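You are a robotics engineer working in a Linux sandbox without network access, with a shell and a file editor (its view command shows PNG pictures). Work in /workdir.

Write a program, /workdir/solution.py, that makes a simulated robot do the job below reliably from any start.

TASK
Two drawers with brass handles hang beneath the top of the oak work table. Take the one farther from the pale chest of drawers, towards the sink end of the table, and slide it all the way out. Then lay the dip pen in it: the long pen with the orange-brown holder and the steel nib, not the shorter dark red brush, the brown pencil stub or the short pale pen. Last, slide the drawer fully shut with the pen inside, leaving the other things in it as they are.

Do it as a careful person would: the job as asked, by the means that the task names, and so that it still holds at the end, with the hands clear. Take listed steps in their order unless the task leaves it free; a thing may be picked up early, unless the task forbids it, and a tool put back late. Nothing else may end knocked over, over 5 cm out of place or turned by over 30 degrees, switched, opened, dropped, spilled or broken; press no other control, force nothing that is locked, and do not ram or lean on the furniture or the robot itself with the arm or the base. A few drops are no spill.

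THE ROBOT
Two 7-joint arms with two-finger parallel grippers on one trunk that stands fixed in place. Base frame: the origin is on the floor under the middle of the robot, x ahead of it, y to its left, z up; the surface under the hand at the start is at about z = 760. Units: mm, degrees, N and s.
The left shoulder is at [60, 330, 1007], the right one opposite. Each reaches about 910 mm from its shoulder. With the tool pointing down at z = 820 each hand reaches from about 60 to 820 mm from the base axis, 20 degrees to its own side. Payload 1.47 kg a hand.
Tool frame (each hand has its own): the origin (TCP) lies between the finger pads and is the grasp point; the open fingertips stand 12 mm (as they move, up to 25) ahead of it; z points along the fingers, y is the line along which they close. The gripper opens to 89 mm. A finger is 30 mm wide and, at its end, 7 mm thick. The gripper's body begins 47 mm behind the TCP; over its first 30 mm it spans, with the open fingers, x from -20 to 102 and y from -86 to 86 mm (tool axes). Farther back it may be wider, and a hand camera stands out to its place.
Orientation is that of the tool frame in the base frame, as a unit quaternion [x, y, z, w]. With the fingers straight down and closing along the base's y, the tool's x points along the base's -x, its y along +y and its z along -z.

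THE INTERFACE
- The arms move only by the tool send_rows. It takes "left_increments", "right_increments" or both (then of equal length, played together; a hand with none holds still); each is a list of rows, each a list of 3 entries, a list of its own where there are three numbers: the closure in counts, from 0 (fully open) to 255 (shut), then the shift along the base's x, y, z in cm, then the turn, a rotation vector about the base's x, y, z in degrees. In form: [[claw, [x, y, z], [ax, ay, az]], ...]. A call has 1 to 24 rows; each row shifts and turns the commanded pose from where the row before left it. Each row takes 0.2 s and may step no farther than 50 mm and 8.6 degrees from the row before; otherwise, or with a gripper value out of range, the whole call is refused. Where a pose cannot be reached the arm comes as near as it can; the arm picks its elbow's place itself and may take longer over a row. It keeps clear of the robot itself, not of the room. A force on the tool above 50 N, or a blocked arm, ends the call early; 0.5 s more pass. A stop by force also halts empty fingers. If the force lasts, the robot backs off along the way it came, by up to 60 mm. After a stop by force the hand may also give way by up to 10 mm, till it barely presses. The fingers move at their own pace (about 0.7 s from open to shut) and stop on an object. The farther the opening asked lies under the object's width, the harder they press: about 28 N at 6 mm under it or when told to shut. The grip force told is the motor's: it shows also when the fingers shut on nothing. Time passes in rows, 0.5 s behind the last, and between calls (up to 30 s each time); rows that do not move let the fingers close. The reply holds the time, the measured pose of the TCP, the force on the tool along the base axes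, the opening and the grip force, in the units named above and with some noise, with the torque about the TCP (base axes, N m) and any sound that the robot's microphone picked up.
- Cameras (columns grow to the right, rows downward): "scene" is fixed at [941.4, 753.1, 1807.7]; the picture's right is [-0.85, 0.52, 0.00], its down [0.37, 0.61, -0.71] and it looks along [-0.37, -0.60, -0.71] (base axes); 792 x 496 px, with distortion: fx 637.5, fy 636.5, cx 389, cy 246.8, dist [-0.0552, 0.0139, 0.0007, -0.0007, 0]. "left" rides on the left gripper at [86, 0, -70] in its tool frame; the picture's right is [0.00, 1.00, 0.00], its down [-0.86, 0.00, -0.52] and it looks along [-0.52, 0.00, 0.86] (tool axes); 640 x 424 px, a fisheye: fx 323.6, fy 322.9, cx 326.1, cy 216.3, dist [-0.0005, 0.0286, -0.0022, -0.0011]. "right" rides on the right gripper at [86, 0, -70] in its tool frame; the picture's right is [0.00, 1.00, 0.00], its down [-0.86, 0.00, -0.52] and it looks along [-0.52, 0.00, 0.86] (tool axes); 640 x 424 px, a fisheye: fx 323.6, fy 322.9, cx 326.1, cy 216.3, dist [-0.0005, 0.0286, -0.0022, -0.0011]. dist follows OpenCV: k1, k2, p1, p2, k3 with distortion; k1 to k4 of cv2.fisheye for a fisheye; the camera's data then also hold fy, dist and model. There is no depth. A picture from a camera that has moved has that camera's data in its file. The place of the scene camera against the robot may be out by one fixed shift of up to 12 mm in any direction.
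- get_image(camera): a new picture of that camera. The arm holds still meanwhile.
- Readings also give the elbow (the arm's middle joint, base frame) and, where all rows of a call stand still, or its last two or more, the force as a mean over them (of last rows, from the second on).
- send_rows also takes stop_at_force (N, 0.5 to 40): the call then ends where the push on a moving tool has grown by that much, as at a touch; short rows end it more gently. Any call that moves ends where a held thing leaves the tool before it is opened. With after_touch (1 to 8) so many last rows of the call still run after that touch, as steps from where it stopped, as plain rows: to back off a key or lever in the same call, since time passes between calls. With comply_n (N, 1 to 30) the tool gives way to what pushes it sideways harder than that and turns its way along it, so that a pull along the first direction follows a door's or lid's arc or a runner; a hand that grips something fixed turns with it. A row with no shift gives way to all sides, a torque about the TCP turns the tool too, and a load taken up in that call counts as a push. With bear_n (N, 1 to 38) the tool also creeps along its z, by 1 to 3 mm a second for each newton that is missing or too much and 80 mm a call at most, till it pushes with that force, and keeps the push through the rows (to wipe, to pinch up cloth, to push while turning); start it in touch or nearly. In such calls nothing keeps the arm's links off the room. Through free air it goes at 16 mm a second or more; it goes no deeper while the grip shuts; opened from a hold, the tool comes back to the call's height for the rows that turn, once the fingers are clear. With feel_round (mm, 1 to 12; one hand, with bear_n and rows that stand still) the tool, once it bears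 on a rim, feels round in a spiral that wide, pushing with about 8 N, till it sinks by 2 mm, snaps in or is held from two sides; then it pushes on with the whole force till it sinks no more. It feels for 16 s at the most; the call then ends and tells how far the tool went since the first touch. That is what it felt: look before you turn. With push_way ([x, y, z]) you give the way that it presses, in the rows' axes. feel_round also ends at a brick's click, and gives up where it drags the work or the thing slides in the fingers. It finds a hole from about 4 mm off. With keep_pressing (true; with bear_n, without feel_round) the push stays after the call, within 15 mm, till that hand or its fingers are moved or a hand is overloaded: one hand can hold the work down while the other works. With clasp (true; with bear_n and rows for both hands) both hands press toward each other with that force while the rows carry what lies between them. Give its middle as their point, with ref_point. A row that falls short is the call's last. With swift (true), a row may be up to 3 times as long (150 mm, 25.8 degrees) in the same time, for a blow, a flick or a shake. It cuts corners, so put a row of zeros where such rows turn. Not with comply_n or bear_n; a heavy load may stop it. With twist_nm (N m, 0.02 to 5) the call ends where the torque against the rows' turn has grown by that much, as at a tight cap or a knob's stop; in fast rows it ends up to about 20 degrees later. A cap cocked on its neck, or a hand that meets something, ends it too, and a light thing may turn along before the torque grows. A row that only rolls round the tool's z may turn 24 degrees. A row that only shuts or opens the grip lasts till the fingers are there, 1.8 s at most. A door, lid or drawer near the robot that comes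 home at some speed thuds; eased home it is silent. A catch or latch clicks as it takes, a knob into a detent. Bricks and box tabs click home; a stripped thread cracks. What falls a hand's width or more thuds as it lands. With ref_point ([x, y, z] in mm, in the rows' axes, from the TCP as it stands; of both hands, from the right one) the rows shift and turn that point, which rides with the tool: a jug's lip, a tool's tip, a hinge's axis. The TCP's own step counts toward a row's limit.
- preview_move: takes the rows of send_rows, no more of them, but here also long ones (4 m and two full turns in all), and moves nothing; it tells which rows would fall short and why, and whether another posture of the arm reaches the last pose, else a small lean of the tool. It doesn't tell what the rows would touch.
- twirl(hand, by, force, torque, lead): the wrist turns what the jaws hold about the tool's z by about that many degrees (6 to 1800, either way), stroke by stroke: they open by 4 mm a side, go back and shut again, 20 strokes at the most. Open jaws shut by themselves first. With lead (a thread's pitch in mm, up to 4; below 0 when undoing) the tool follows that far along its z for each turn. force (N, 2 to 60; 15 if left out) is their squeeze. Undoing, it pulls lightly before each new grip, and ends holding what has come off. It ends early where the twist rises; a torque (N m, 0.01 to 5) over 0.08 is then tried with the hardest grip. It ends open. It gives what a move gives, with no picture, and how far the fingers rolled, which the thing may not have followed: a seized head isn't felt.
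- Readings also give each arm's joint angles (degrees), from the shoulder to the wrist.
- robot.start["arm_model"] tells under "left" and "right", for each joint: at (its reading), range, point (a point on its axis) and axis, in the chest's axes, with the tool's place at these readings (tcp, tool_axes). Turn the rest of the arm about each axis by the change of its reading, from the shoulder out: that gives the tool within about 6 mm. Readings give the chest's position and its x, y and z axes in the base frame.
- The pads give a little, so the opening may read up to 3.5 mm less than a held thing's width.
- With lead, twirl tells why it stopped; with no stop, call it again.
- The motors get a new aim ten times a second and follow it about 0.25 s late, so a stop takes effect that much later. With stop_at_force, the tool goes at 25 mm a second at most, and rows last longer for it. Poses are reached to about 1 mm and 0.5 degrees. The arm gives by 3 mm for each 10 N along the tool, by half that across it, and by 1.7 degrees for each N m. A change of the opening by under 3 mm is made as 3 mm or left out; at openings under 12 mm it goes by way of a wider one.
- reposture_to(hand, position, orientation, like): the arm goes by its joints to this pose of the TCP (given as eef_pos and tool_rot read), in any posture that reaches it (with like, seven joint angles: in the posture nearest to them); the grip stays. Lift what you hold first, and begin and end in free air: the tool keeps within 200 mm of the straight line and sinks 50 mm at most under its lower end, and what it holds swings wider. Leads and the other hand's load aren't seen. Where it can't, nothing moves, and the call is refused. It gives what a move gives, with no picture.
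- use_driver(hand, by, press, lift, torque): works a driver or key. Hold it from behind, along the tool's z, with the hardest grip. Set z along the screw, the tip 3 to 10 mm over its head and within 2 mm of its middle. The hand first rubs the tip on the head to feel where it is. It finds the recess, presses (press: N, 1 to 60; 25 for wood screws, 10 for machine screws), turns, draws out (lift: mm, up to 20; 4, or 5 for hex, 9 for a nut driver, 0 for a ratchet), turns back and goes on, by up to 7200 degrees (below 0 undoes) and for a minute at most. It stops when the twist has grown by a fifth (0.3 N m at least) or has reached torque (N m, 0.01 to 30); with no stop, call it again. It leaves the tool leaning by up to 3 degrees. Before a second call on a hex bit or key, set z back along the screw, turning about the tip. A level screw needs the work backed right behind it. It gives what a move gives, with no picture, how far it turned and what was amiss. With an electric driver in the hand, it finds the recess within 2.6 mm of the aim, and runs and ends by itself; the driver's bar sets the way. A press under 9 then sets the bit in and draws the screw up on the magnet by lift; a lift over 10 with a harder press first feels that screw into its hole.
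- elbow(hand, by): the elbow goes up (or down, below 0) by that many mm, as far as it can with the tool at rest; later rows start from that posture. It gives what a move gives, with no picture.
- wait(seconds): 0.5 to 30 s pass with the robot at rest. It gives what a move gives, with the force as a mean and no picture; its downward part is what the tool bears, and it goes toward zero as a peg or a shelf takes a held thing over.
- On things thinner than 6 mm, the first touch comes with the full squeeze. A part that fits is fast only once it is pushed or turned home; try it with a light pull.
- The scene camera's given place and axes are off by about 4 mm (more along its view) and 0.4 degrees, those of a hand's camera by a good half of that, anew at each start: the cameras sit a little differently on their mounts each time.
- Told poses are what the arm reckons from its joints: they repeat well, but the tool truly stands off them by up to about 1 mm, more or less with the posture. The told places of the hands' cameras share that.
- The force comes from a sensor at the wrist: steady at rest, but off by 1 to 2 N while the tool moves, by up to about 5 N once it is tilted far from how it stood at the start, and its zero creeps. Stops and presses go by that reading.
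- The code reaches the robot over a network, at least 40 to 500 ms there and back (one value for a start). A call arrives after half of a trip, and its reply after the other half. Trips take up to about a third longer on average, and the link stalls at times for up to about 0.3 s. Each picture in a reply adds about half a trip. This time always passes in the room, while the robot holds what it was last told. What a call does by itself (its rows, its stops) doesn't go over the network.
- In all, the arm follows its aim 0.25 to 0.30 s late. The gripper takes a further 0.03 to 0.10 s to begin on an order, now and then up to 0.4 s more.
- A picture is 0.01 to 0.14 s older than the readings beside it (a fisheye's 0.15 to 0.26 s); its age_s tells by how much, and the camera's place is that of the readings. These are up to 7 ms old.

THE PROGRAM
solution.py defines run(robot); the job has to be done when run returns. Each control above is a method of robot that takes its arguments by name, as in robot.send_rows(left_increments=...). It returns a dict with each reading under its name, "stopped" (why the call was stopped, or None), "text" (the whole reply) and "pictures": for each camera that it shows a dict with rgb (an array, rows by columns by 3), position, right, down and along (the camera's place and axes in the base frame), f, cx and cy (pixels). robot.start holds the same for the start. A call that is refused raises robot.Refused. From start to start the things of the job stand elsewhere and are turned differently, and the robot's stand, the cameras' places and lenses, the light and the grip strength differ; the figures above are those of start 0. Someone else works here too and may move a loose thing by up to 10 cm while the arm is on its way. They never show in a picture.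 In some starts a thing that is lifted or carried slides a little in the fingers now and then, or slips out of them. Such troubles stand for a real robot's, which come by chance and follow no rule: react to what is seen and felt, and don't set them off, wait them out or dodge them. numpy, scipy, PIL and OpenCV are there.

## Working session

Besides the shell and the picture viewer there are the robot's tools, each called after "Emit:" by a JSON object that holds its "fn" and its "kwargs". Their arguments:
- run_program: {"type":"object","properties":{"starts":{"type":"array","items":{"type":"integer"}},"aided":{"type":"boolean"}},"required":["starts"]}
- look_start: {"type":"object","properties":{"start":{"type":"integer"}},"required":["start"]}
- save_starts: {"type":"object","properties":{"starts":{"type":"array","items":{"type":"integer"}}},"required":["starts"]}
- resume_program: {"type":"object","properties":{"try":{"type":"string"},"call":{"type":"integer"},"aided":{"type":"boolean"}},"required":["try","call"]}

Start 0 reads:
time: 0.0
left_eef_pos: [446.2, 122.7, 994.2]
left_tool_rot: [0.0, 1.0, 0.0, 0.0]
left_wrist_force: [0.0, 0.0, 0.0]
left_torque: [0.0, 0.0, 0.0]
left_finger_gap: 88.8
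left_finger_force: 0.1
left_joint angles: [36.8, -7.0, -8.2, 120.0, -1.1, 66.9, -150.9]
left_elbow: [77.0, 325.9, 1304.0]
right_eef_pos: [587.5, -259.9, 955.9]
right_tool_rot: [0.0, 1.0, 0.0, 0.0]
right_wrist_force: [0.0, 0.0, 0.0]
right_torque: [0.0, 0.0, 0.0]
right_finger_gap: 88.8
right_finger_force: 0.1
right_joint angles: [-52.7, 31.2, 73.4, 101.9, -31.6, 71.3, -150.8]
right_elbow: [200.1, -430.0, 1249.9]
chest position: [0.0, -0.0, 1007.1]
chest axes: [[1.0, 0.0002, 0.0], [-0.0002, 1.0, 0.0], [0.0, 0.0, 1.0]]
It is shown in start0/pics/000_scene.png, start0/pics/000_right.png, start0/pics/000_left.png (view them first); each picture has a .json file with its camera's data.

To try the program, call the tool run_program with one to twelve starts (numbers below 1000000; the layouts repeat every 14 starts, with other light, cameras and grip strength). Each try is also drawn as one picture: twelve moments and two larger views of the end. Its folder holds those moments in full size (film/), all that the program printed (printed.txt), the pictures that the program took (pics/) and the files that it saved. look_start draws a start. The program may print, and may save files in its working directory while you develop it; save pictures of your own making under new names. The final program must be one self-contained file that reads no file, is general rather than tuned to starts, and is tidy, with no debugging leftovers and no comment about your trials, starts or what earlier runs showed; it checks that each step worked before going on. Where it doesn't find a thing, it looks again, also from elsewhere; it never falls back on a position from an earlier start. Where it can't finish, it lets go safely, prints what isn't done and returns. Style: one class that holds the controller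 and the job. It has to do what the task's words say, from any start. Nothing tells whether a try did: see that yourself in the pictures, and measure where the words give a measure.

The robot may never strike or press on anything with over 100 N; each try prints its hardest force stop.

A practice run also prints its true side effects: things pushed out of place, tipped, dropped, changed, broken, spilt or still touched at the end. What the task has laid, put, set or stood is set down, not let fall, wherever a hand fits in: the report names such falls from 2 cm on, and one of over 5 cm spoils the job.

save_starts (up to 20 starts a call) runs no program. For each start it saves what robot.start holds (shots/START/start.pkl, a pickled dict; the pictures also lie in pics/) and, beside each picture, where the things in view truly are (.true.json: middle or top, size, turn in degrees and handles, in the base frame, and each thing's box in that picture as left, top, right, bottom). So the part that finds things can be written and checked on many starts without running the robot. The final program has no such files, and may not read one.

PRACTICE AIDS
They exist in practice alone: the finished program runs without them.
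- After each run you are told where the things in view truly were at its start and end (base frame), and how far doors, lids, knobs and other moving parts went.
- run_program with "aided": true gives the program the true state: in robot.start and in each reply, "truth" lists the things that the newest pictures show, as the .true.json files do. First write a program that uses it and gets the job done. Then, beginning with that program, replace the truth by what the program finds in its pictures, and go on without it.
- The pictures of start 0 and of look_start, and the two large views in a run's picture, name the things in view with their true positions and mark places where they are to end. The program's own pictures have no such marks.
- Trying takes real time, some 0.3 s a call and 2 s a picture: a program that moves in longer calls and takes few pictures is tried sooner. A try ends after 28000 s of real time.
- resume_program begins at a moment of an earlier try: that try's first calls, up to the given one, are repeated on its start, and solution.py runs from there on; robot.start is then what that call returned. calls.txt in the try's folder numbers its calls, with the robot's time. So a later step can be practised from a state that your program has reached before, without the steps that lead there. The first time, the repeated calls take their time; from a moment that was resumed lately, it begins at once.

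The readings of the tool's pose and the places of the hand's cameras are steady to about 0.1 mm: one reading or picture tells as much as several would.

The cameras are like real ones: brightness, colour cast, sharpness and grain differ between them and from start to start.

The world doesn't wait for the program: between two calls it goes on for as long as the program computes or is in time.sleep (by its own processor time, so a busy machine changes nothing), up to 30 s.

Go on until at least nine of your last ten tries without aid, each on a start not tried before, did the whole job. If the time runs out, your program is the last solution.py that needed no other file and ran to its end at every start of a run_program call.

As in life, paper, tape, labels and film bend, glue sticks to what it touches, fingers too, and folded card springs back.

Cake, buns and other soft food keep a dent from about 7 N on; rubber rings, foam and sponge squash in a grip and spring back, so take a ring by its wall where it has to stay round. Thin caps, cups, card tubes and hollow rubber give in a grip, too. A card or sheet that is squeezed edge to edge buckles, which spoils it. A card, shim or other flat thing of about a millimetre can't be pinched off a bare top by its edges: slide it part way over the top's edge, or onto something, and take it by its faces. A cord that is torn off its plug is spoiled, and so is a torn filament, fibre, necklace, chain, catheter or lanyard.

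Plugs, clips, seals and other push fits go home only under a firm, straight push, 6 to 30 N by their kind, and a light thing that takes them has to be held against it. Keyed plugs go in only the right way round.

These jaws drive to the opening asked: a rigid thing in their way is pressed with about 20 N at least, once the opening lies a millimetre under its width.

```bash
cd /workdir; ls -laR . | head -50; cat start0/pics/*.json; nproc; python3 -V
```

```text
.:
total 16
drwxr-xr-x  4 agent agent 4096 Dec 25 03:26 .
drwxr-xr-x 22 root  root  4096 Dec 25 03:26 ..
drwxr-xr-x  2 agent agent 4096 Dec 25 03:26 pics
drwxr-xr-x  3 agent agent 4096 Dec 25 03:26 start0

./pics:
total 8
drwxr-xr-x 2 agent agent 4096 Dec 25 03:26 .
drwxr-xr-x 4 agent agent 4096 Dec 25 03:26 ..

./start0:
total 12
drwxr-xr-x 3 agent agent 4096 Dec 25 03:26 .
drwxr-xr-x 4 agent agent 4096 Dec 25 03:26 ..
drwxr-xr-x 2 agent agent 4096 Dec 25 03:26 pics

./start0/pics:
total 1488
drwxr-xr-x 2 agent agent   4096 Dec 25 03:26 .
drwxr-xr-x 3 agent agent   4096 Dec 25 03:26 ..
-rw-r--r-- 1 agent agent    271 Jan  1  1970 000_left.json
-rw-r--r-- 1 agent agent 398516 Jan  1  1970 000_left.png
-rw-r--r-- 1 agent agent    272 Jan  1  1970 000_right.json
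-rw-r--r-- 1 agent agent 465512 Jan  1  1970 000_right.png
-rw-r--r-- 1 agent agent    274 Jan  1  1970 000_scene.json
-rw-r--r-- 1 agent agent 633066 Jan  1  1970 000_scene.png
{"position": [360.8, 122.6, 1065.5], "right": [-0.0014, 1.0, 0.0006], "down": [0.8555, 0.0009, 0.5178], "along": [0.5178, 0.0013, -0.8555], "f": 323.6, "cx": 326.1, "cy": 216.3, "fy": 322.9, "dist": [-0.0005, 0.0286, -0.0022, -0.0011], "model": "fisheye", "age_s": 0.217}{"position": [502.2, -258.7, 1026.0], "right": [-0.0003, 1.0, 0.0004], "down": [0.8555, 0.0001, 0.5178], "along": [0.5178, 0.0005, -0.8555], "f": 323.6, "cx": 326.1, "cy": 216.3, "fy": 322.9, "dist": [-0.0005, 0.0286, -0.0022, -0.0011], "model": "fisheye", "age_s": 0.161}{"position": [941.4, 753.1, 1807.7], "right": [-0.8534, 0.5213, 0.0], "down": [0.3696, 0.6051, -0.7052], "along": [-0.3676, -0.6018, -0.709], "f": 637.5, "cx": 389.0, "cy": 246.8, "fy": 636.5, "dist": [-0.0552, 0.0139, 0.0007, -0.0007, 0], "model": "radial", "age_s": 0.041}2
Python 3.13.15
```

View /workdir/start0/pics/000_scene.png

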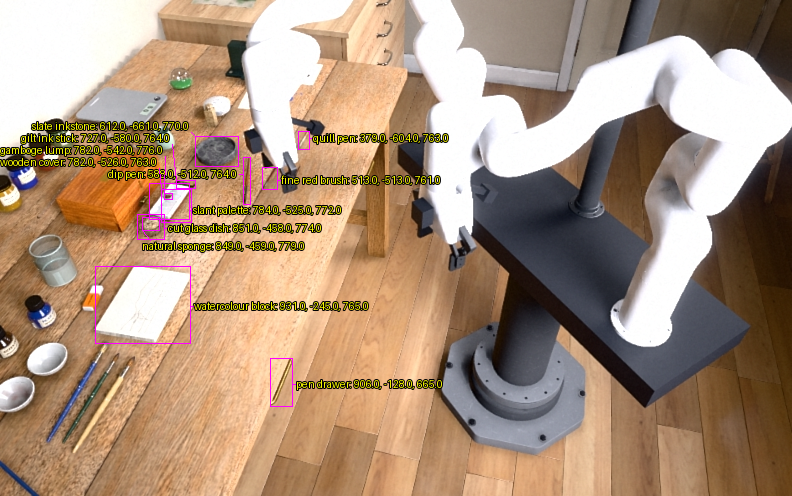

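View /workdir/start0/pics/000_right.png

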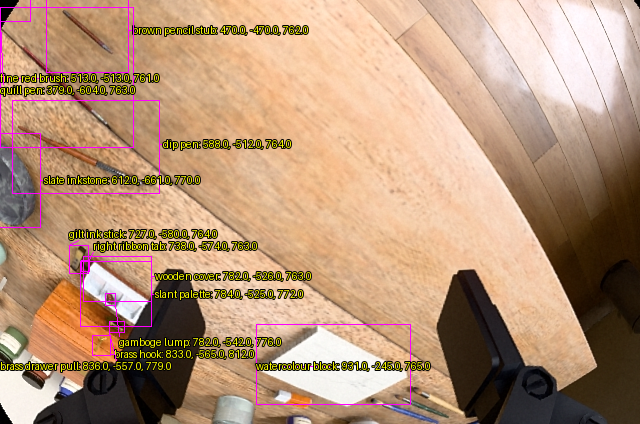

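View /workdir/start0/pics/000_left.png

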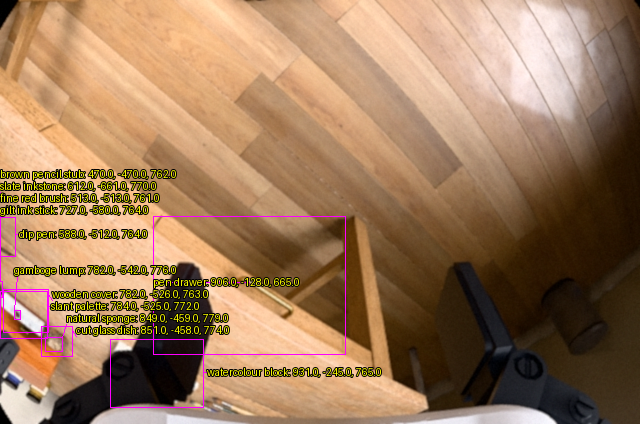

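Emit:
{"fn": "save_starts", "kwargs": {"starts": [0,1,2,3,4,5,6,7,8,9,10,11,12,13,14,15,16,17,18,19]}}

```text
shots/0: start.pkl, pics/000_scene.true.json, pics/000_right.true.json, pics/000_left.true.json
shots/1: start.pkl, pics/000_scene.true.json, pics/000_right.true.json, pics/000_left.true.json
shots/2: start.pkl, pics/000_scene.true.json, pics/000_right.true.json, pics/000_left.true.json
shots/3: start.pkl, pics/000_scene.true.json, pics/000_right.true.json, pics/000_left.true.json
shots/4: start.pkl, pics/000_scene.true.json, pics/000_right.true.json, pics/000_left.true.json
shots/5: start.pkl, pics/000_scene.true.json, pics/000_right.true.json, pics/000_left.true.json
shots/6: start.pkl, pics/000_scene.true.json, pics/000_right.true.json, pics/000_left.true.json
shots/7: start.pkl, pics/000_scene.true.json, pics/000_right.true.json, pics/000_left.true.json
shots/8: start.pkl, pics/000_scene.true.json, pics/000_right.true.json, pics/000_left.true.json
shots/9: start.pkl, pics/000_scene.true.json, pics/000_right.true.json, pics/000_left.true.json
shots/10: start.pkl, pics/000_scene.true.json, pics/000_right.true.json, pics/000_left.true.json
shots/11: start.pkl, pics/000_scene.true.json, pics/000_right.true.json, pics/000_left.true.json
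shots/12: start.pkl, pics/000_scene.true.json, pics/000_right.true.json, pics/000_left.true.json
shots/13: start.pkl, pics/000_scene.true.json, pics/000_right.true.json, pics/000_left.true.json
shots/14: start.pkl, pics/000_scene.true.json, pics/000_right.true.json, pics/000_left.true.json
shots/15: start.pkl, pics/000_scene.true.json, pics/000_right.true.json, pics/000_left.true.json
shots/16: start.pkl, pics/000_scene.true.json, pics/000_right.true.json, pics/000_left.true.json
shots/17: start.pkl, pics/000_scene.true.json, pics/000_right.true.json, pics/000_left.true.json
shots/18: start.pkl, pics/000_scene.true.json, pics/000_right.true.json, pics/000_left.true.json
shots/19: start.pkl, pics/000_scene.true.json, pics/000_right.true.json, pics/000_left.true.json
```

Emit:
{"fn": "look_start", "kwargs": {"start": 1}}

```text
time: 0.0
left_eef_pos: [589.4, 240.4, 952.3]
left_tool_rot: [0.0, 1.0, 0.0, 0.0]
left_wrist_force: [0.0, 0.0, 0.0]
left_torque: [0.0, 0.0, 0.0]
left_finger_gap: 88.7
left_finger_force: 0.1
left_joint angles: [-12.8, 14.7, 24.9, 102.5, -6.8, 64.3, -165.6]
left_elbow: [182.0, 334.9, 1277.9]
right_eef_pos: [416.5, -201.8, 1042.8]
right_tool_rot: [0.0, 1.0, 0.0, 0.0]
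right_wrist_force: [0.0, 0.0, 0.0]
right_torque: [0.0, 0.0, 0.0]
right_finger_gap: 88.7
right_finger_force: 0.0
right_joint angles: [65.4, -25.7, -37.4, 123.5, -15.6, 77.8, -145.8]
right_elbow: [52.1, -424.9, 1288.8]
chest position: [0.3, -0.1, 1006.9]
chest axes: [[1.0, 0.0002, 0.0], [-0.0002, 1.0, 0.0], [0.0, 0.0, 1.0]]
pictures: runs/002_start1/pics/000_scene.png, runs/002_start1/pics/000_right.png, runs/002_start1/pics/000_left.png
```

```bash
cd /workdir; ls shots/0 shots/0/pics; python3 -c "
import pickle,json
d=pickle.load(open('shots/0/start.pkl','rb'))
for k,v in d.items():
    if k=='pictures':
        for c,p in v.items(): print(c,{a:(b.shape if a=='rgb' else b) for a,b in p.items()})
    else: print(k,v)
"; cat shots/0/pics/000_scene.true.json; echo; cat shots/0/pics/000_left.true.json; echo;  cat shots/0/pics/000_right.true.json
```

```text
shots/0:
pics
start.pkl

shots/0/pics:
000_left.json
000_left.png
000_left.true.json
000_right.json
000_right.png
000_right.true.json
000_scene.json
000_scene.png
000_scene.true.json
stopped None
text time: 0.0
left_eef_pos: [446.2, 122.7, 994.2]
left_tool_rot: [0.0, 1.0, 0.0, 0.0]
left_wrist_force: [0.0, 0.0, 0.0]
left_torque: [0.0, 0.0, 0.0]
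left_finger_gap: 88.8
left_finger_force: 0.1
left_joint angles: [36.8, -7.0, -8.2, 120.0, -1.1, 66.9, -150.9]
left_elbow: [77.0, 325.9, 1304.0]
right_eef_pos: [587.5, -259.9, 955.9]
right_tool_rot: [0.0, 1.0, 0.0, 0.0]
right_wrist_force: [0.0, 0.0, 0.0]
right_torque: [0.0, 0.0, 0.0]
right_finger_gap: 88.8
right_finger_force: 0.1
right_joint angles: [-52.7, 31.2, 73.4, 101.9, -31.6, 71.3, -150.8]
right_elbow: [200.1, -430.0, 1249.9]
chest position: [0.0, -0.0, 1007.1]
chest axes: [[1.0, 0.0002, 0.0], [-0.0002, 1.0, 0.0], [0.0, 0.0, 1.0]]
time 0.0
left_eef_pos [446.2, 122.7, 994.2]
left_tool_rot [0.0, 1.0, 0.0, 0.0]
left_wrist_force [0.0, 0.0, 0.0]
left_torque [0.0, 0.0, 0.0]
left_finger_gap 88.8
left_finger_force 0.1
left_joint angles [36.8, -7.0, -8.2, 120.0, -1.1, 66.9, -150.9]
left_elbow [77.0, 325.9, 1304.0]
right_eef_pos [587.5, -259.9, 955.9]
right_tool_rot [0.0, 1.0, 0.0, 0.0]
right_wrist_force [0.0, 0.0, 0.0]
right_torque [0.0, 0.0, 0.0]
right_finger_gap 88.8
right_finger_force 0.1
right_joint angles [-52.7, 31.2, 73.4, 101.9, -31.6, 71.3, -150.8]
right_elbow [200.1, -430.0, 1249.9]
chest position [0.0, -0.0, 1007.1]
chest axes [[1.0, 0.0002, 0.0], [-0.0002, 1.0, 0.0], [0.0, 0.0, 1.0]]
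scene {'position': array([ 941.4,  753.1, 1807.7]), 'right': array([-0.8534,  0.5213,  0.    ]), 'down': array([ 0.3696,  0.6051, -0.7052]), 'along': array([-0.3676, -0.6018, -0.709 ]), 'f': 637.5, 'cx': 389.0, 'cy': 246.8, 'fy': 636.5, 'dist': array([-0.0552,  0.0139,  0.0007, -0.0007,  0.    ]), 'model': 'radial', 'age_s': 0.041, 'rgb': (496, 792, 3)}
right {'position': array([ 502.2, -258.7, 1026. ]), 'right': array([-3.e-04,  1.e+00,  4.e-04]), 'down': array([8.555e-01, 1.000e-04, 5.178e-01]), 'along': array([ 5.178e-01,  5.000e-04, -8.555e-01]), 'f': 323.6, 'cx': 326.1, 'cy': 216.3, 'fy': 322.9, 'dist': array([-0.0005,  0.0286, -0.0022, -0.0011]), 'model': 'fisheye', 'age_s': 0.161, 'rgb': (424, 640, 3)}
left {'position': array([ 360.8,  122.6, 1065.5]), 'right': array([-1.4e-03,  1.0e+00,  6.0e-04]), 'down': array([0.8555, 0.0009, 0.5178]), 'along': array([ 0.5178,  0.0013, -0.8555]), 'f': 323.6, 'cx': 326.1, 'cy': 216.3, 'fy': 322.9, 'dist': array([-0.0005,  0.0286, -0.0022, -0.0011]), 'model': 'fisheye', 'age_s': 0.217, 'rgb': (424, 640, 3)}
arm_model {'left': {'at': [36.82, -6.98, -8.21, 120.01, -1.09, 66.9, -150.88], 'range': [[-175.0, 175.0], [-116.0, 118.0], [-175.0, 175.0], [-3.0, 181.0], [-175.0, 175.0], [-95.0, 178.0], [-175.0, 175.0]], 'point': [[60.0, 330.0, 0.0], [60.0, 330.0, 0.0], [31.5, 351.3, 290.8], [77.3, 326.4, 297.1], [379.8, 159.7, 234.1], [379.8, 159.7, 234.1], [446.3, 122.7, 137.1]], 'axis': [[0.0, 0.0, -1.0], [0.5993, 0.8005, 0.0], [0.0972, -0.0728, -0.9926], [0.4797, 0.8772, -0.0173], [-0.8038, 0.4473, 0.3923], [0.4863, 0.8738, 0.0001], [-0.0002, 0.0, 1.0]], 'slides': [False, False, False, False, False, False, False], 'tcp': [446.3, 122.8, -12.7], 'tool_axes': [[-1.0, -0.0004, -0.0002], [-0.0004, 1.0, 0.0], [0.0002, 0.0, -1.0]]}, 'right': {'at':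 [-52.72, 31.15, 73.4, 101.88, -31.56, 71.3, -150.76], 'range': [[-175.0, 175.0], [-116.0, 118.0], [-175.0, 175.0], [-3.0, 181.0], [-175.0, 175.0], [-95.0, 178.0], [-175.0, 175.0]], 'point': [[60.0, -330.0, 0.0], [60.0, -330.0, 0.0], [151.8, -450.6, 250.8], [199.6, -430.3, 243.0], [521.0, -297.0, 195.7], [521.0, -297.0, 195.7], [587.3, -259.9, 98.6]], 'axis': [[0.0, 0.0, 1.0], [0.7957, 0.6057, 0.0], [0.3133, -0.4116, 0.8558], [-0.2694, 0.8256, 0.4957], [0.8266, 0.4624, -0.3208], [-0.4882, 0.8727, 0.0], [-0.0001, -0.0001, -1.0]], 'slides': [False, False, False, False, False, False, False], 'tcp': [587.3, -260.0, -51.1], 'tool_axes': [[-1.0, 0.0002, 0.0001], [0.0002, 1.0, -0.0001], [-0.0001, -0.0001, -1.0]]}}
{"time_s": 0.0, "things": [{"name": "pen drawer", "centre": [906.0, -128.0, 665.0], "handles": [[750.0, 28.0, 681.0]], "moves": "slides", "axis": [-0.71, 0.71, 0.0], "now": 0.0, "shut_open": [0.0, 320.0], "box": [270, 358, 292, 406]}, {"name": "dip pen", "centre": [588.0, -512.0, 764.0], "size": [191.0, 8.0, 7.0], "yaw": -116.0, "tilt": 0, "foot_top_z": [760.0, 767.0], "box": [243, 157, 250, 204]}, {"name": "brown pencil stub", "centre": [470.0, -470.0, 762.0], "size": [74.0, 4.0, 4.0], "yaw": -135.0, "tilt": 0, "foot_top_z": [760.0, 764.0]}, {"name": "fine red brush", "centre": [513.0, -513.0, 761.0], "size": [147.0, 3.0, 3.0], "yaw": -135.0, "tilt": 0, "foot_top_z": [760.0, 763.0], "box": [262, 167, 277, 189]}, {"name": "natural sponge", "centre": [849.0, -459.0, 779.0], "corners": [[849.0, -479.0, 779.0], [866.0, -451.0, 783.0], [849.0, -439.0, 780.0], [831.0, -463.0, 784.0]], "top_z": 792.0, "box": [142, 217, 159, 230]}, {"name": "slant palette", "centre": [784.0, -525.0, 772.0], "size": [113.0, 51.0, 13.0], "yaw": -135.0, "tilt": 0, "foot_top_z": [766.0, 778.0],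 "box": [149, 183, 189, 219]}, {"name": "cut glass dish", "centre": [851.0, -458.0, 774.0], "size": [57.0, 55.0, 27.0], "yaw": -135.0, "tilt": 0, "foot_top_z": [760.0, 787.0], "box": [137, 214, 164, 239]}, {"name": "wooden cover", "centre": [782.0, -526.0, 763.0], "size": [118.0, 51.0, 6.0], "yaw": -135.0, "tilt": 0, "foot_top_z": [760.0, 766.0], "box": [161, 189, 191, 222]}, {"name": "gamboge lump", "centre": [782.0, -542.0, 776.0], "size": [14.0, 16.0, 10.0], "yaw": -135.0, "tilt": 0, "foot_top_z": [770.0, 781.0], "box": [164, 193, 172, 199]}, {"name": "watercolour block", "centre": [931.0, -245.0, 765.0], "size": [180.0, 130.0, 11.0], "yaw": -132.0, "tilt": 0, "foot_top_z": [760.0, 771.0], "box": [95, 266, 190, 343]}, {"name": "right ribbon tab", "centre": [738.0, -574.0, 763.0], "moves": "turns", "axis": [-0.71, 0.71, 0.0], "pivot": [743.0, -569.0, 764.0], "now": -1.0, "shut_open": [0.0, 50.0]}, {"name": "gilt ink stick", "centre": [727.0, -580.0, 764.0], "size": [11.0, 48.0, 7.0], "yaw": -135.0, "tilt": 0, "foot_top_z": [760.0, 767.0], "box": [176, 180, 195, 188]}, {"name": "brass hook", "centre": [833.0, -565.0, 812.0], "handles": [[834.0, -561.0, 805.0]], "moves": "turns", "axis": [0.7, -0.71, 0.0], "pivot": [832.0, -566.0, 826.0], "now": -0.0, "shut_open": [0.0, 80.0]}, {"name": "brass drawer pull", "centre": [836.0, -557.0, 779.0], "moves": "turns", "axis": [-0.71, -0.7, 0.0], "pivot": [840.0, -560.0, 779.0], "now": 0.0, "shut_open": [0.0, 85.0]}, {"name": "slate inkstone", "centre": [612.0, -661.0, 770.0], "size": [110.0, 109.0, 20.0], "yaw": -135.0, "tilt": 0, "foot_top_z": [760.0, 780.0], "box": [195, 136, 238, 166]}, {"name": "quill pen", "centre": [379.0, -604.0, 763.0], "size": [110.0, 7.0, 6.0], "yaw": -135.0, "tilt": 0, "foot_top_z": [760.0, 766.0], "box":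 [298, 131, 309, 149]}]}
{"time_s": 0.0, "things": [{"name": "pen drawer", "centre": [906.0, -128.0, 665.0], "handles": [[750.0, 28.0, 681.0]], "moves": "slides", "axis": [-0.71, 0.71, 0.0], "now": 0.0, "shut_open": [0.0, 320.0], "box": [153, 216, 345, 354]}, {"name": "dip pen", "centre": [588.0, -512.0, 764.0], "size": [191.0, 8.0, 7.0], "yaw": -116.0, "tilt": 0, "foot_top_z": [760.0, 767.0], "box": [-48, 217, 15, 256]}, {"name": "brown pencil stub", "centre": [470.0, -470.0, 762.0], "size": [74.0, 4.0, 4.0], "yaw": -135.0, "tilt": 0, "foot_top_z": [760.0, 764.0], "box": [-48, 160, -19, 194]}, {"name": "fine red brush", "centre": [513.0, -513.0, 761.0], "size": [147.0, 3.0, 3.0], "yaw": -135.0, "tilt": 0, "foot_top_z": [760.0, 763.0], "box": [-55, 173, -8, 227]}, {"name": "natural sponge", "centre": [849.0, -459.0, 779.0], "corners": [[849.0, -479.0, 779.0], [866.0, -451.0, 783.0], [849.0, -439.0, 780.0], [831.0, -463.0, 784.0]], "top_z": 792.0, "box": [45, 337, 62, 351]}, {"name": "slant palette", "centre": [784.0, -525.0, 772.0], "size": [113.0, 51.0, 13.0], "yaw": -135.0, "tilt": 0, "foot_top_z": [766.0, 778.0], "box": [0, 291, 47, 338]}, {"name": "cut glass dish", "centre": [851.0, -458.0, 774.0], "size": [57.0, 55.0, 27.0], "yaw": -135.0, "tilt": 0, "foot_top_z": [760.0, 787.0], "box": [41, 326, 72, 356]}, {"name": "wooden cover", "centre": [782.0, -526.0, 763.0], "size": [118.0, 51.0, 6.0], "yaw": -135.0, "tilt": 0, "foot_top_z": [760.0, 766.0], "box": [3, 289, 48, 332]}, {"name": "gamboge lump", "centre": [782.0, -542.0, 776.0], "size": [14.0, 16.0, 10.0], "yaw": -135.0, "tilt": 0, "foot_top_z": [770.0, 781.0], "box": [14, 310, 20, 319]}, {"name": "watercolour block", "centre": [931.0, -245.0, 765.0], "size": [180.0, 130.0, 11.0], "yaw": -132.0, "tilt": 0, "foot_top_z":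 [760.0, 771.0], "box": [110, 339, 203, 407]}, {"name": "right ribbon tab", "centre": [738.0, -574.0, 763.0], "moves": "turns", "axis": [-0.71, 0.71, 0.0], "pivot": [743.0, -569.0, 764.0], "now": -1.0, "shut_open": [0.0, 50.0]}, {"name": "gilt ink stick", "centre": [727.0, -580.0, 764.0], "size": [11.0, 48.0, 7.0], "yaw": -135.0, "tilt": 0, "foot_top_z": [760.0, 767.0], "box": [-7, 281, 2, 297]}, {"name": "brass hook", "centre": [833.0, -565.0, 812.0], "handles": [[834.0, -561.0, 805.0]], "moves": "turns", "axis": [0.7, -0.71, 0.0], "pivot": [832.0, -566.0, 826.0], "now": -0.0, "shut_open": [0.0, 80.0]}, {"name": "brass drawer pull", "centre": [836.0, -557.0, 779.0], "moves": "turns", "axis": [-0.71, -0.7, 0.0], "pivot": [840.0, -560.0, 779.0], "now": 0.0, "shut_open": [0.0, 85.0]}, {"name": "slate inkstone", "centre": [612.0, -661.0, 770.0], "size": [110.0, 109.0, 20.0], "yaw": -135.0, "tilt": 0, "foot_top_z": [760.0, 780.0], "box": [-55, 223, -28, 272]}, {"name": "quill pen", "centre": [379.0, -604.0, 763.0], "size": [110.0, 7.0, 6.0], "yaw": -135.0, "tilt": 0, "foot_top_z": [760.0, 766.0]}]}
{"time_s": 0.0, "things": [{"name": "pen drawer", "centre": [906.0, -128.0, 665.0], "handles": [[750.0, 28.0, 681.0]], "moves": "slides", "axis": [-0.71, 0.71, 0.0], "now": 0.0, "shut_open": [0.0, 320.0]}, {"name": "dip pen", "centre": [588.0, -512.0, 764.0], "size": [191.0, 8.0, 7.0], "yaw": -116.0, "tilt": 0, "foot_top_z": [760.0, 767.0], "box": [12, 100, 159, 193]}, {"name": "brown pencil stub", "centre": [470.0, -470.0, 762.0], "size": [74.0, 4.0, 4.0], "yaw": -135.0, "tilt": 0, "foot_top_z": [760.0, 764.0], "box": [46, -11, 128, 72]}, {"name": "fine red brush", "centre": [513.0, -513.0, 761.0], "size": [147.0, 3.0, 3.0], "yaw": -135.0, "tilt": 0, "foot_top_z": [760.0, 763.0],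 "box": [0, 7, 133, 147]}, {"name": "natural sponge", "centre": [849.0, -459.0, 779.0], "corners": [[849.0, -479.0, 779.0], [866.0, -451.0, 783.0], [849.0, -439.0, 780.0], [831.0, -463.0, 784.0]], "top_z": 792.0}, {"name": "slant palette", "centre": [784.0, -525.0, 772.0], "size": [113.0, 51.0, 13.0], "yaw": -135.0, "tilt": 0, "foot_top_z": [766.0, 778.0], "box": [80, 261, 151, 326]}, {"name": "cut glass dish", "centre": [851.0, -458.0, 774.0], "size": [57.0, 55.0, 27.0], "yaw": -135.0, "tilt": 0, "foot_top_z": [760.0, 787.0]}, {"name": "wooden cover", "centre": [782.0, -526.0, 763.0], "size": [118.0, 51.0, 6.0], "yaw": -135.0, "tilt": 0, "foot_top_z": [760.0, 766.0], "box": [83, 256, 151, 301]}, {"name": "gamboge lump", "centre": [782.0, -542.0, 776.0], "size": [14.0, 16.0, 10.0], "yaw": -135.0, "tilt": 0, "foot_top_z": [770.0, 781.0], "box": [105, 293, 115, 305]}, {"name": "watercolour block", "centre": [931.0, -245.0, 765.0], "size": [180.0, 130.0, 11.0], "yaw": -132.0, "tilt": 0, "foot_top_z": [760.0, 771.0], "box": [256, 324, 410, 404]}, {"name": "right ribbon tab", "centre": [738.0, -574.0, 763.0], "moves": "turns", "axis": [-0.71, 0.71, 0.0], "pivot": [743.0, -569.0, 764.0], "now": -1.0, "shut_open": [0.0, 50.0], "box": [81, 260, 89, 271]}, {"name": "gilt ink stick", "centre": [727.0, -580.0, 764.0], "size": [11.0, 48.0, 7.0], "yaw": -135.0, "tilt": 0, "foot_top_z": [760.0, 767.0], "box": [69, 245, 88, 273]}, {"name": "brass hook", "centre": [833.0, -565.0, 812.0], "handles": [[834.0, -561.0, 805.0]], "moves": "turns", "axis": [0.7, -0.71, 0.0], "pivot": [832.0, -566.0, 826.0], "now": -0.0, "shut_open": [0.0, 80.0], "box": [92, 335, 110, 355]}, {"name": "brass drawer pull", "centre": [836.0, -557.0, 779.0], "moves": "turns", "axis": [-0.71, -0.7, 0.0], "pivot": [840.0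, -560.0, 779.0], "now": 0.0, "shut_open": [0.0, 85.0], "box": [109, 321, 124, 332]}, {"name": "slate inkstone", "centre": [612.0, -661.0, 770.0], "size": [110.0, 109.0, 20.0], "yaw": -135.0, "tilt": 0, "foot_top_z": [760.0, 780.0], "box": [-31, 133, 40, 227]}, {"name": "quill pen", "centre": [379.0, -604.0, 763.0], "size": [110.0, 7.0, 6.0], "yaw": -135.0, "tilt": 0, "foot_top_z": [760.0, 766.0], "box": [-24, -41, 30, 21]}]}
```

View /workdir/runs/002_start1/pics/000_scene.png

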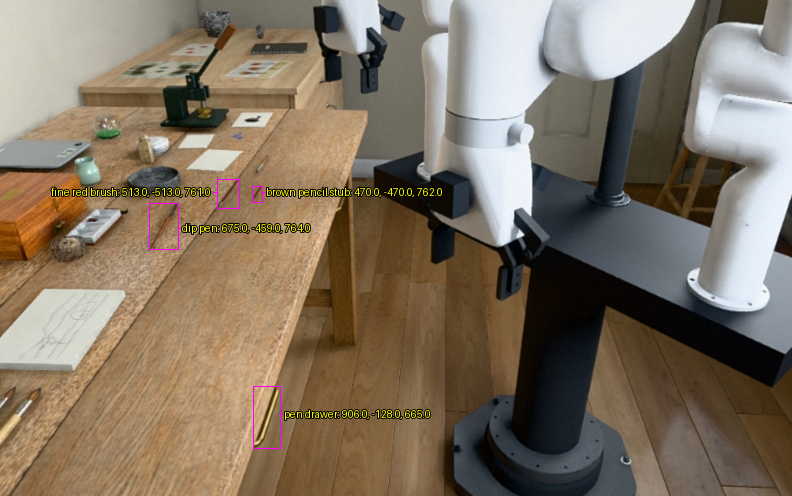

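```bash
cd /workdir; cat > tab.py <<'E'
import pickle,json,numpy as np
for s in range(20):
    d=pickle.load(open(f'shots/{s}/start.pkl','rb'))
    T={}
    for c in ['scene','left','right']:
        for t in json.load(open(f'shots/{s}/pics/000_{c}.true.json'))['things']:
            T[t['name']]=t
    print(s,'L',d['left_eef_pos'],'R',d['right_eef_pos'],'cam',d['pictures']['scene']['position'],d['pictures']['scene']['f'], d['pictures']['scene']['rgb'].shape, d['chest position'])
    for n in T:
        if n in['pen drawer','dip pen','brown pencil stub','fine red brush','quill pen','watercolour block'] or 'drawer' in n and 'pull' not in n:
            t=T[n]; print('    ',n,{k:v for k,v in t.items() if k not in('name','box','moves','tilt')})
E
python3 tab.py
python3 -c "
from PIL import Image
for c in ['scene','left','right']:
  for k in range(2):
    ims=[Image.open(f'shots/{s}/pics/000_{c}.png').resize((600,380)) for s in range(k*9,k*9+9)]
    W=Image.new('RGB',(1800,1140))
    for i,im in enumerate(ims): W.paste(im,((i%3)*600,(i//3)*380))
    W.save(f'pics/m_{c}{k}.png')
"
```

```text
0 L [446.2, 122.7, 994.2] R [587.5, -259.9, 955.9] cam [ 941.4  753.1 1807.7] 637.5 (496, 792, 3) [0.0, -0.0, 1007.1]
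     pen drawer {'centre': [906.0, -128.0, 665.0], 'handles': [[750.0, 28.0, 681.0]], 'axis': [-0.71, 0.71, 0.0], 'now': 0.0, 'shut_open': [0.0, 320.0]}
     dip pen {'centre': [588.0, -512.0, 764.0], 'size': [191.0, 8.0, 7.0], 'yaw': -116.0, 'foot_top_z': [760.0, 767.0]}
     brown pencil stub {'centre': [470.0, -470.0, 762.0], 'size': [74.0, 4.0, 4.0], 'yaw': -135.0, 'foot_top_z': [760.0, 764.0]}
     fine red brush {'centre': [513.0, -513.0, 761.0], 'size': [147.0, 3.0, 3.0], 'yaw': -135.0, 'foot_top_z': [760.0, 763.0]}
     watercolour block {'centre': [931.0, -245.0, 765.0], 'size': [180.0, 130.0, 11.0], 'yaw': -132.0, 'foot_top_z': [760.0, 771.0]}
     quill pen {'centre': [379.0, -604.0, 763.0], 'size': [110.0, 7.0, 6.0], 'yaw': -135.0, 'foot_top_z': [760.0, 766.0]}
1 L [589.4, 240.4, 952.3] R [416.5, -201.8, 1042.8] cam [1039.   621.3 1314.2] 637.5 (496, 792, 3) [0.3, -0.1, 1006.9]
     pen drawer {'centre': [906.0, -128.0, 665.0], 'handles': [[750.0, 28.0, 681.0]], 'axis': [-0.71, 0.71, 0.0], 'now': 0.0, 'shut_open': [0.0, 320.0]}
     dip pen {'centre': [675.0, -459.0, 764.0], 'size': [191.0, 8.0, 7.0], 'yaw': 52.0, 'foot_top_z': [760.0, 767.0]}
     brown pencil stub {'centre': [470.0, -470.0, 762.0], 'size': [74.0, 4.0, 4.0], 'yaw': -135.0, 'foot_top_z': [760.0, 764.0]}
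     fine red brush {'centre': [513.0, -513.0, 761.0], 'size': [147.0, 3.0, 3.0], 'yaw': -135.0, 'foot_top_z': [760.0, 763.0]}
2 L [444.8, 128.1, 1005.2] R [456.1, -179.1, 1002.6] cam [ 786.8  608.7 1474.3] 558.2 (496, 792, 3) [0.0, 0.0, 1006.8]
     pen drawer {'centre': [906.0, -128.0, 665.0], 'handles': [[750.0, 28.0, 681.0]], 'axis': [-0.71, 0.71, 0.0], 'now': 0.0, 'shut_open': [0.0, 320.0]}
     dip pen {'centre': [674.0, -428.0, 764.0], 'size': [191.0, 8.0, 7.0], 'yaw': -45.0, 'foot_top_z': [760.0, 767.0]}
     brown pencil stub {'centre': [470.0, -470.0, 762.0], 'size': [74.0, 4.0, 4.0], 'yaw': -135.0, 'foot_top_z': [760.0, 764.0]}
     fine red brush {'centre': [513.0, -513.0, 761.0], 'size': [147.0, 3.0, 3.0], 'yaw': -135.0, 'foot_top_z': [760.0, 763.0]}
3 L [462.1, -21.9, 975.3] R [449.9, -365.5, 1052.8] cam [ -76.3 -494.6 1587.3] 637.5 (496, 792, 3) [-0.0, -0.0, 1007.0]
     pen drawer {'centre': [836.0, -341.0, 665.0], 'handles': [[680.0, -184.0, 681.0]], 'axis': [-0.71, 0.71, 0.0], 'now': 0.0, 'shut_open': [0.0, 320.0]}
     dip pen {'centre': [641.0, -665.0, 764.0], 'size': [191.0, 8.0, 7.0], 'yaw': -172.0, 'foot_top_z': [760.0, 767.0]}
     brown pencil stub {'centre': [400.0, -682.0, 762.0], 'size': [74.0, 4.0, 4.0], 'yaw': -135.0, 'foot_top_z': [760.0, 764.0]}
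4 L [512.9, 191.9, 966.0] R [486.6, -309.5, 998.1] cam [ 777.8  966.9 1682.9] 637.5 (496, 792, 3) [0.0, 0.2, 1007.1]
     pen drawer {'centre': [906.0, -128.0, 665.0], 'handles': [[750.0, 28.0, 681.0]], 'axis': [-0.71, 0.71, 0.0], 'now': 0.0, 'shut_open': [0.0, 320.0]}
     dip pen {'centre': [731.0, -646.0, 764.0], 'size': [191.0, 8.0, 7.0], 'yaw': 130.0, 'foot_top_z': [760.0, 767.0]}
     brown pencil stub {'centre': [470.0, -470.0, 762.0], 'size': [74.0, 4.0, 4.0], 'yaw': -135.0, 'foot_top_z': [760.0, 764.0]}
     fine red brush {'centre': [513.0, -513.0, 761.0], 'size': [147.0, 3.0, 3.0], 'yaw': -135.0, 'foot_top_z': [760.0, 763.0]}
     quill pen {'centre': [379.0, -604.0, 763.0], 'size': [110.0, 7.0, 6.0], 'yaw': -135.0, 'foot_top_z': [760.0, 766.0]}
5 L [610.3, 197.8, 970.7] R [481.8, -340.0, 948.5] cam [ 320.1 1151.4 2032.6] 637.5 (496, 792, 3) [-0.0, 0.0, 1007.0]
     pen drawer {'centre': [836.0, -199.0, 665.0], 'handles': [[680.0, -43.0, 681.0]], 'axis': [-0.71, 0.71, 0.0], 'now': 0.0, 'shut_open': [0.0, 320.0]}
     dip pen {'centre': [662.0, -533.0, 764.0], 'size': [191.0, 8.0, 7.0], 'yaw': -136.0, 'foot_top_z': [760.0, 767.0]}
     brown pencil stub {'centre': [400.0, -541.0, 762.0], 'size': [74.0, 4.0, 4.0], 'yaw': -135.0, 'foot_top_z': [760.0, 764.0]}
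     fine red brush {'centre': [442.0, -583.0, 761.0], 'size': [147.0, 3.0, 3.0], 'yaw': -135.0, 'foot_top_z': [760.0, 763.0]}
     quill pen {'centre': [308.0, -675.0, 763.0], 'size': [110.0, 7.0, 6.0], 'yaw': -135.0, 'foot_top_z': [760.0, 766.0]}
     watercolour block {'centre': [861.0, -316.0, 765.0], 'size': [180.0, 130.0, 11.0], 'yaw': -132.0, 'foot_top_z': [760.0, 771.0]}
6 L [436.6, 154.5, 990.4] R [431.0, -247.3, 1011.3] cam [ 366.5  839.9 1761.1] 637.5 (496, 792, 3) [-0.0, -0.1, 1007.0]
     pen drawer {'centre': [942.0, -164.0, 665.0], 'handles': [[786.0, -8.0, 681.0]], 'axis': [-0.71, 0.71, 0.0], 'now': 0.0, 'shut_open': [0.0, 320.0]}
     dip pen {'centre': [756.0, -486.0, 764.0], 'size': [191.0, 8.0, 7.0], 'yaw': 20.0, 'foot_top_z': [760.0, 767.0]}
     brown pencil stub {'centre': [506.0, -505.0, 762.0], 'size': [74.0, 4.0, 4.0], 'yaw': -135.0, 'foot_top_z': [760.0, 764.0]}
     fine red brush {'centre': [548.0, -548.0, 761.0], 'size': [147.0, 3.0, 3.0], 'yaw': -135.0, 'foot_top_z': [760.0, 763.0]}
7 L [498.0, 9.3, 1034.1] R [431.1, -315.7, 1022.9] cam [ 632.8  474.  1619.4] 551.3 (496, 792, 3) [-0.0, -0.0, 1006.9]
     pen drawer {'centre': [836.0, -270.0, 665.0], 'handles': [[680.0, -114.0, 681.0]], 'axis': [-0.71, 0.71, 0.0], 'now': 0.0, 'shut_open': [0.0, 320.0]}
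     dip pen {'centre': [633.0, -645.0, 764.0], 'size': [191.0, 8.0, 7.0], 'yaw': -126.0, 'foot_top_z': [760.0, 767.0]}
     brown pencil stub {'centre': [400.0, -611.0, 762.0], 'size': [74.0, 4.0, 4.0], 'yaw': -135.0, 'foot_top_z': [760.0, 764.0]}
     fine red brush {'centre': [442.0, -654.0, 761.0], 'size': [147.0, 3.0, 3.0], 'yaw': -135.0, 'foot_top_z': [760.0, 763.0]}
8 L [462.2, -22.5, 983.9] R [408.5, -520.3, 1054.0] cam [ 954.4 -193.7 1545.1] 596.3 (496, 792, 3) [0.0, 0.1, 1006.9]
     pen drawer {'centre': [550.0, -732.0, 665.0], 'handles': [[550.0, -511.0, 681.0]], 'axis': [0.0, 1.0, 0.0], 'now': 0.0, 'shut_open': [0.0, 320.0]}
     dip pen {'centre': [234.0, -771.0, 764.0], 'size': [191.0, 8.0, 7.0], 'yaw': -101.0, 'foot_top_z': [760.0, 767.0]}
     watercolour block {'centre': [485.0, -832.0, 765.0], 'size': [180.0, 130.0, 11.0], 'yaw': -177.0, 'foot_top_z': [760.0, 771.0]}
9 L [427.6, 176.0, 1010.6] R [532.0, -202.3, 955.5] cam [ 705.4  706.1 1356.4] 558.6 (496, 792, 3) [0.2, -0.1, 1007.0]
     pen drawer {'centre': [906.0, -128.0, 665.0], 'handles': [[750.0, 28.0, 681.0]], 'axis': [-0.71, 0.71, 0.0], 'now': 0.0, 'shut_open': [0.0, 320.0]}
     dip pen {'centre': [653.0, -391.0, 764.0], 'size': [191.0, 8.0, 7.0], 'yaw': 139.0, 'foot_top_z': [760.0, 767.0]}
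     brown pencil stub {'centre': [470.0, -470.0, 762.0], 'size': [74.0, 4.0, 4.0], 'yaw': -135.0, 'foot_top_z': [760.0, 764.0]}
     fine red brush {'centre': [513.0, -513.0, 761.0], 'size': [147.0, 3.0, 3.0], 'yaw': -135.0, 'foot_top_z': [760.0, 763.0]}
     watercolour block {'centre': [931.0, -245.0, 765.0], 'size': [180.0, 130.0, 11.0], 'yaw': -132.0, 'foot_top_z': [760.0, 771.0]}
10 L [538.1, 193.9, 960.3] R [603.3, -281.3, 971.1] cam [ 765.9  718.8 1404.3] 617.6 (496, 792, 3) [-0.0, -0.1, 1007.0]
     pen drawer {'centre': [906.0, -128.0, 665.0], 'handles': [[750.0, 28.0, 681.0]], 'axis': [-0.71, 0.71, 0.0], 'now': 0.0, 'shut_open': [0.0, 320.0]}
     dip pen {'centre': [762.0, -323.0, 764.0], 'size': [191.0, 8.0, 7.0], 'yaw': -83.0, 'foot_top_z': [760.0, 767.0]}
     brown pencil stub {'centre': [470.0, -470.0, 762.0], 'size': [74.0, 4.0, 4.0], 'yaw': -135.0, 'foot_top_z': [760.0, 764.0]}
     fine red brush {'centre': [513.0, -513.0, 761.0], 'size': [147.0, 3.0, 3.0], 'yaw': -135.0, 'foot_top_z': [760.0, 763.0]}
     watercolour block {'centre': [931.0, -245.0, 765.0], 'size': [180.0, 130.0, 11.0], 'yaw': -132.0, 'foot_top_z': [760.0, 771.0]}
     quill pen {'centre': [379.0, -604.0, 763.0], 'size': [110.0, 7.0, 6.0], 'yaw': -135.0, 'foot_top_z': [760.0, 766.0]}
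11 L [451.4, 102.0, 1010.1] R [456.5, -220.3, 975.5] cam [ 542.7  702.4 1347.8] 583.4 (496, 792, 3) [0.0, 0.0, 1007.0]
     pen drawer {'centre': [906.0, -199.0, 665.0], 'handles': [[750.0, -43.0, 681.0]], 'axis': [-0.71, 0.71, 0.0], 'now': 0.0, 'shut_open': [0.0, 320.0]}
     dip pen {'centre': [753.0, -415.0, 764.0], 'size': [191.0, 8.0, 7.0], 'yaw': 7.0, 'foot_top_z': [760.0, 767.0]}
     brown pencil stub {'centre': [470.0, -541.0, 762.0], 'size': [74.0, 4.0, 4.0], 'yaw': -135.0, 'foot_top_z': [760.0, 764.0]}
     fine red brush {'centre': [513.0, -583.0, 761.0], 'size': [147.0, 3.0, 3.0], 'yaw': -135.0, 'foot_top_z': [760.0, 763.0]}
12 L [427.2, 178.4, 1028.7] R [403.5, -226.3, 1034.7] cam [ 671.   530.1 1546. ] 547.9 (496, 792, 3) [-0.0, 0.1, 1006.9]
     pen drawer {'centre': [871.0, -164.0, 665.0], 'handles': [[715.0, -8.0, 681.0]], 'axis': [-0.71, 0.71, 0.0], 'now': 0.0, 'shut_open': [0.0, 320.0]}
     dip pen {'centre': [679.0, -416.0, 764.0], 'size': [191.0, 8.0, 7.0], 'yaw': 62.0, 'foot_top_z': [760.0, 767.0]}
     brown pencil stub {'centre': [435.0, -505.0, 762.0], 'size': [74.0, 4.0, 4.0], 'yaw': -135.0, 'foot_top_z': [760.0, 764.0]}
     fine red brush {'centre': [478.0, -548.0, 761.0], 'size': [147.0, 3.0, 3.0], 'yaw': -135.0, 'foot_top_z': [760.0, 763.0]}
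13 L [630.4, 210.6, 953.9] R [462.4, -347.0, 968.4] cam [1268.8 1183.4 1713.6] 637.5 (496, 792, 3) [0.1, 0.0, 1007.0]
     pen drawer {'centre': [871.0, -164.0, 665.0], 'handles': [[715.0, -8.0, 681.0]], 'axis': [-0.71, 0.71, 0.0], 'now': 0.0, 'shut_open': [0.0, 320.0]}
     dip pen {'centre': [526.0, -608.0, 764.0], 'size': [191.0, 8.0, 7.0], 'yaw': 40.0, 'foot_top_z': [760.0, 767.0]}
     brown pencil stub {'centre': [435.0, -505.0, 762.0], 'size': [74.0, 4.0, 4.0], 'yaw': -135.0, 'foot_top_z': [760.0, 764.0]}
     fine red brush {'centre': [478.0, -548.0, 761.0], 'size': [147.0, 3.0, 3.0], 'yaw': -135.0, 'foot_top_z': [760.0, 763.0]}
     quill pen {'centre': [343.0, -640.0, 763.0], 'size': [110.0, 7.0, 6.0], 'yaw': -135.0, 'foot_top_z': [760.0, 766.0]}
14 L [544.1, 137.6, 958.0] R [422.6, -188.9, 1018.6] cam [1033.5  978.6 1489.7] 637.5 (496, 792, 3) [-0.0, -0.0, 1007.0]
     pen drawer {'centre': [906.0, -128.0, 665.0], 'handles': [[750.0, 28.0, 681.0]], 'axis': [-0.71, 0.71, 0.0], 'now': 0.0, 'shut_open': [0.0, 320.0]}
     dip pen {'centre': [588.0, -512.0, 764.0], 'size': [191.0, 8.0, 7.0], 'yaw': -116.0, 'foot_top_z': [760.0, 767.0]}
     brown pencil stub {'centre': [470.0, -470.0, 762.0], 'size': [74.0, 4.0, 4.0], 'yaw': -135.0, 'foot_top_z': [760.0, 764.0]}
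     fine red brush {'centre': [513.0, -513.0, 761.0], 'size': [147.0, 3.0, 3.0], 'yaw': -135.0, 'foot_top_z': [760.0, 763.0]}
15 L [427.6, 176.9, 1053.3] R [457.9, -274.7, 963.4] cam [ 830.5  703.2 1351.1] 588.9 (496, 792, 3) [0.1, 0.0, 1007.0]
     pen drawer {'centre': [906.0, -128.0, 665.0], 'handles': [[750.0, 28.0, 681.0]], 'axis': [-0.71, 0.71, 0.0], 'now': 0.0, 'shut_open': [0.0, 320.0]}
     dip pen {'centre': [675.0, -459.0, 764.0], 'size': [191.0, 8.0, 7.0], 'yaw': 52.0, 'foot_top_z': [760.0, 767.0]}
     brown pencil stub {'centre': [470.0, -470.0, 762.0], 'size': [74.0, 4.0, 4.0], 'yaw': -135.0, 'foot_top_z': [760.0, 764.0]}
     fine red brush {'centre': [513.0, -513.0, 761.0], 'size': [147.0, 3.0, 3.0], 'yaw': -135.0, 'foot_top_z': [760.0, 763.0]}
     quill pen {'centre': [379.0, -604.0, 763.0], 'size': [110.0, 7.0, 6.0], 'yaw': -135.0, 'foot_top_z': [760.0, 766.0]}
16 L [417.3, 199.8, 1048.7] R [466.2, -171.2, 1021.4] cam [ 887.   680.4 1339.9] 609.4 (496, 792, 3) [-0.1, -0.1, 1006.9]
     pen drawer {'centre': [906.0, -128.0, 665.0], 'handles': [[750.0, 28.0, 681.0]], 'axis': [-0.71, 0.71, 0.0], 'now': 0.0, 'shut_open': [0.0, 320.0]}
     dip pen {'centre': [674.0, -428.0, 764.0], 'size': [191.0, 8.0, 7.0], 'yaw': -45.0, 'foot_top_z': [760.0, 767.0]}
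     brown pencil stub {'centre': [470.0, -470.0, 762.0], 'size': [74.0, 4.0, 4.0], 'yaw': -135.0, 'foot_top_z': [760.0, 764.0]}
     fine red brush {'centre': [513.0, -513.0, 761.0], 'size': [147.0, 3.0, 3.0], 'yaw': -135.0, 'foot_top_z': [760.0, 763.0]}
17 L [462.4, -2.2, 998.4] R [369.9, -391.4, 950.6] cam [ 591.6  847.3 1671.6] 637.5 (496, 792, 3) [0.1, -0.1, 1007.0]
     pen drawer {'centre': [836.0, -341.0, 665.0], 'handles': [[680.0, -184.0, 681.0]], 'axis': [-0.71, 0.71, 0.0], 'now': 0.0, 'shut_open': [0.0, 320.0]}
     dip pen {'centre': [641.0, -665.0, 764.0], 'size': [191.0, 8.0, 7.0], 'yaw': -172.0, 'foot_top_z': [760.0, 767.0]}
     brown pencil stub {'centre': [400.0, -682.0, 762.0], 'size': [74.0, 4.0, 4.0], 'yaw': -135.0, 'foot_top_z': [760.0, 764.0]}
     fine red brush {'centre': [442.0, -725.0, 761.0], 'size': [147.0, 3.0, 3.0], 'yaw': -135.0, 'foot_top_z': [760.0, 763.0]}
18 L [447.9, 115.7, 1007.2] R [445.5, -234.7, 1014.1] cam [ 678.7  743.1 1403.4] 534.2 (496, 792, 3) [0.0, 0.3, 1007.2]
     pen drawer {'centre': [906.0, -128.0, 665.0], 'handles': [[750.0, 28.0, 681.0]], 'axis': [-0.71, 0.71, 0.0], 'now': 0.0, 'shut_open': [0.0, 320.0]}
     dip pen {'centre': [731.0, -646.0, 764.0], 'size': [191.0, 8.0, 7.0], 'yaw': 130.0, 'foot_top_z': [760.0, 767.0]}
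     brown pencil stub {'centre': [470.0, -470.0, 762.0], 'size': [74.0, 4.0, 4.0], 'yaw': -135.0, 'foot_top_z': [760.0, 764.0]}
     fine red brush {'centre': [513.0, -513.0, 761.0], 'size': [147.0, 3.0, 3.0], 'yaw': -135.0, 'foot_top_z': [760.0, 763.0]}
19 L [568.2, 186.6, 981.2] R [554.3, -326.8, 999.5] cam [ 716.3  682.7 1415.7] 612.0 (496, 792, 3) [-0.0, 0.1, 1007.1]
     pen drawer {'centre': [836.0, -199.0, 665.0], 'handles': [[680.0, -43.0, 681.0]], 'axis': [-0.71, 0.71, 0.0], 'now': 0.0, 'shut_open': [0.0, 320.0]}
     dip pen {'centre': [662.0, -533.0, 764.0], 'size': [191.0, 8.0, 7.0], 'yaw': -136.0, 'foot_top_z': [760.0, 767.0]}
     brown pencil stub {'centre': [400.0, -541.0, 762.0], 'size': [74.0, 4.0, 4.0], 'yaw': -135.0, 'foot_top_z': [760.0, 764.0]}
     fine red brush {'centre': [442.0, -583.0, 761.0], 'size': [147.0, 3.0, 3.0], 'yaw': -135.0, 'foot_top_z': [760.0, 763.0]}
     watercolour block {'centre': [861.0, -316.0, 765.0], 'size': [180.0, 130.0, 11.0], 'yaw': -132.0, 'foot_top_z': [760.0, 771.0]}
```

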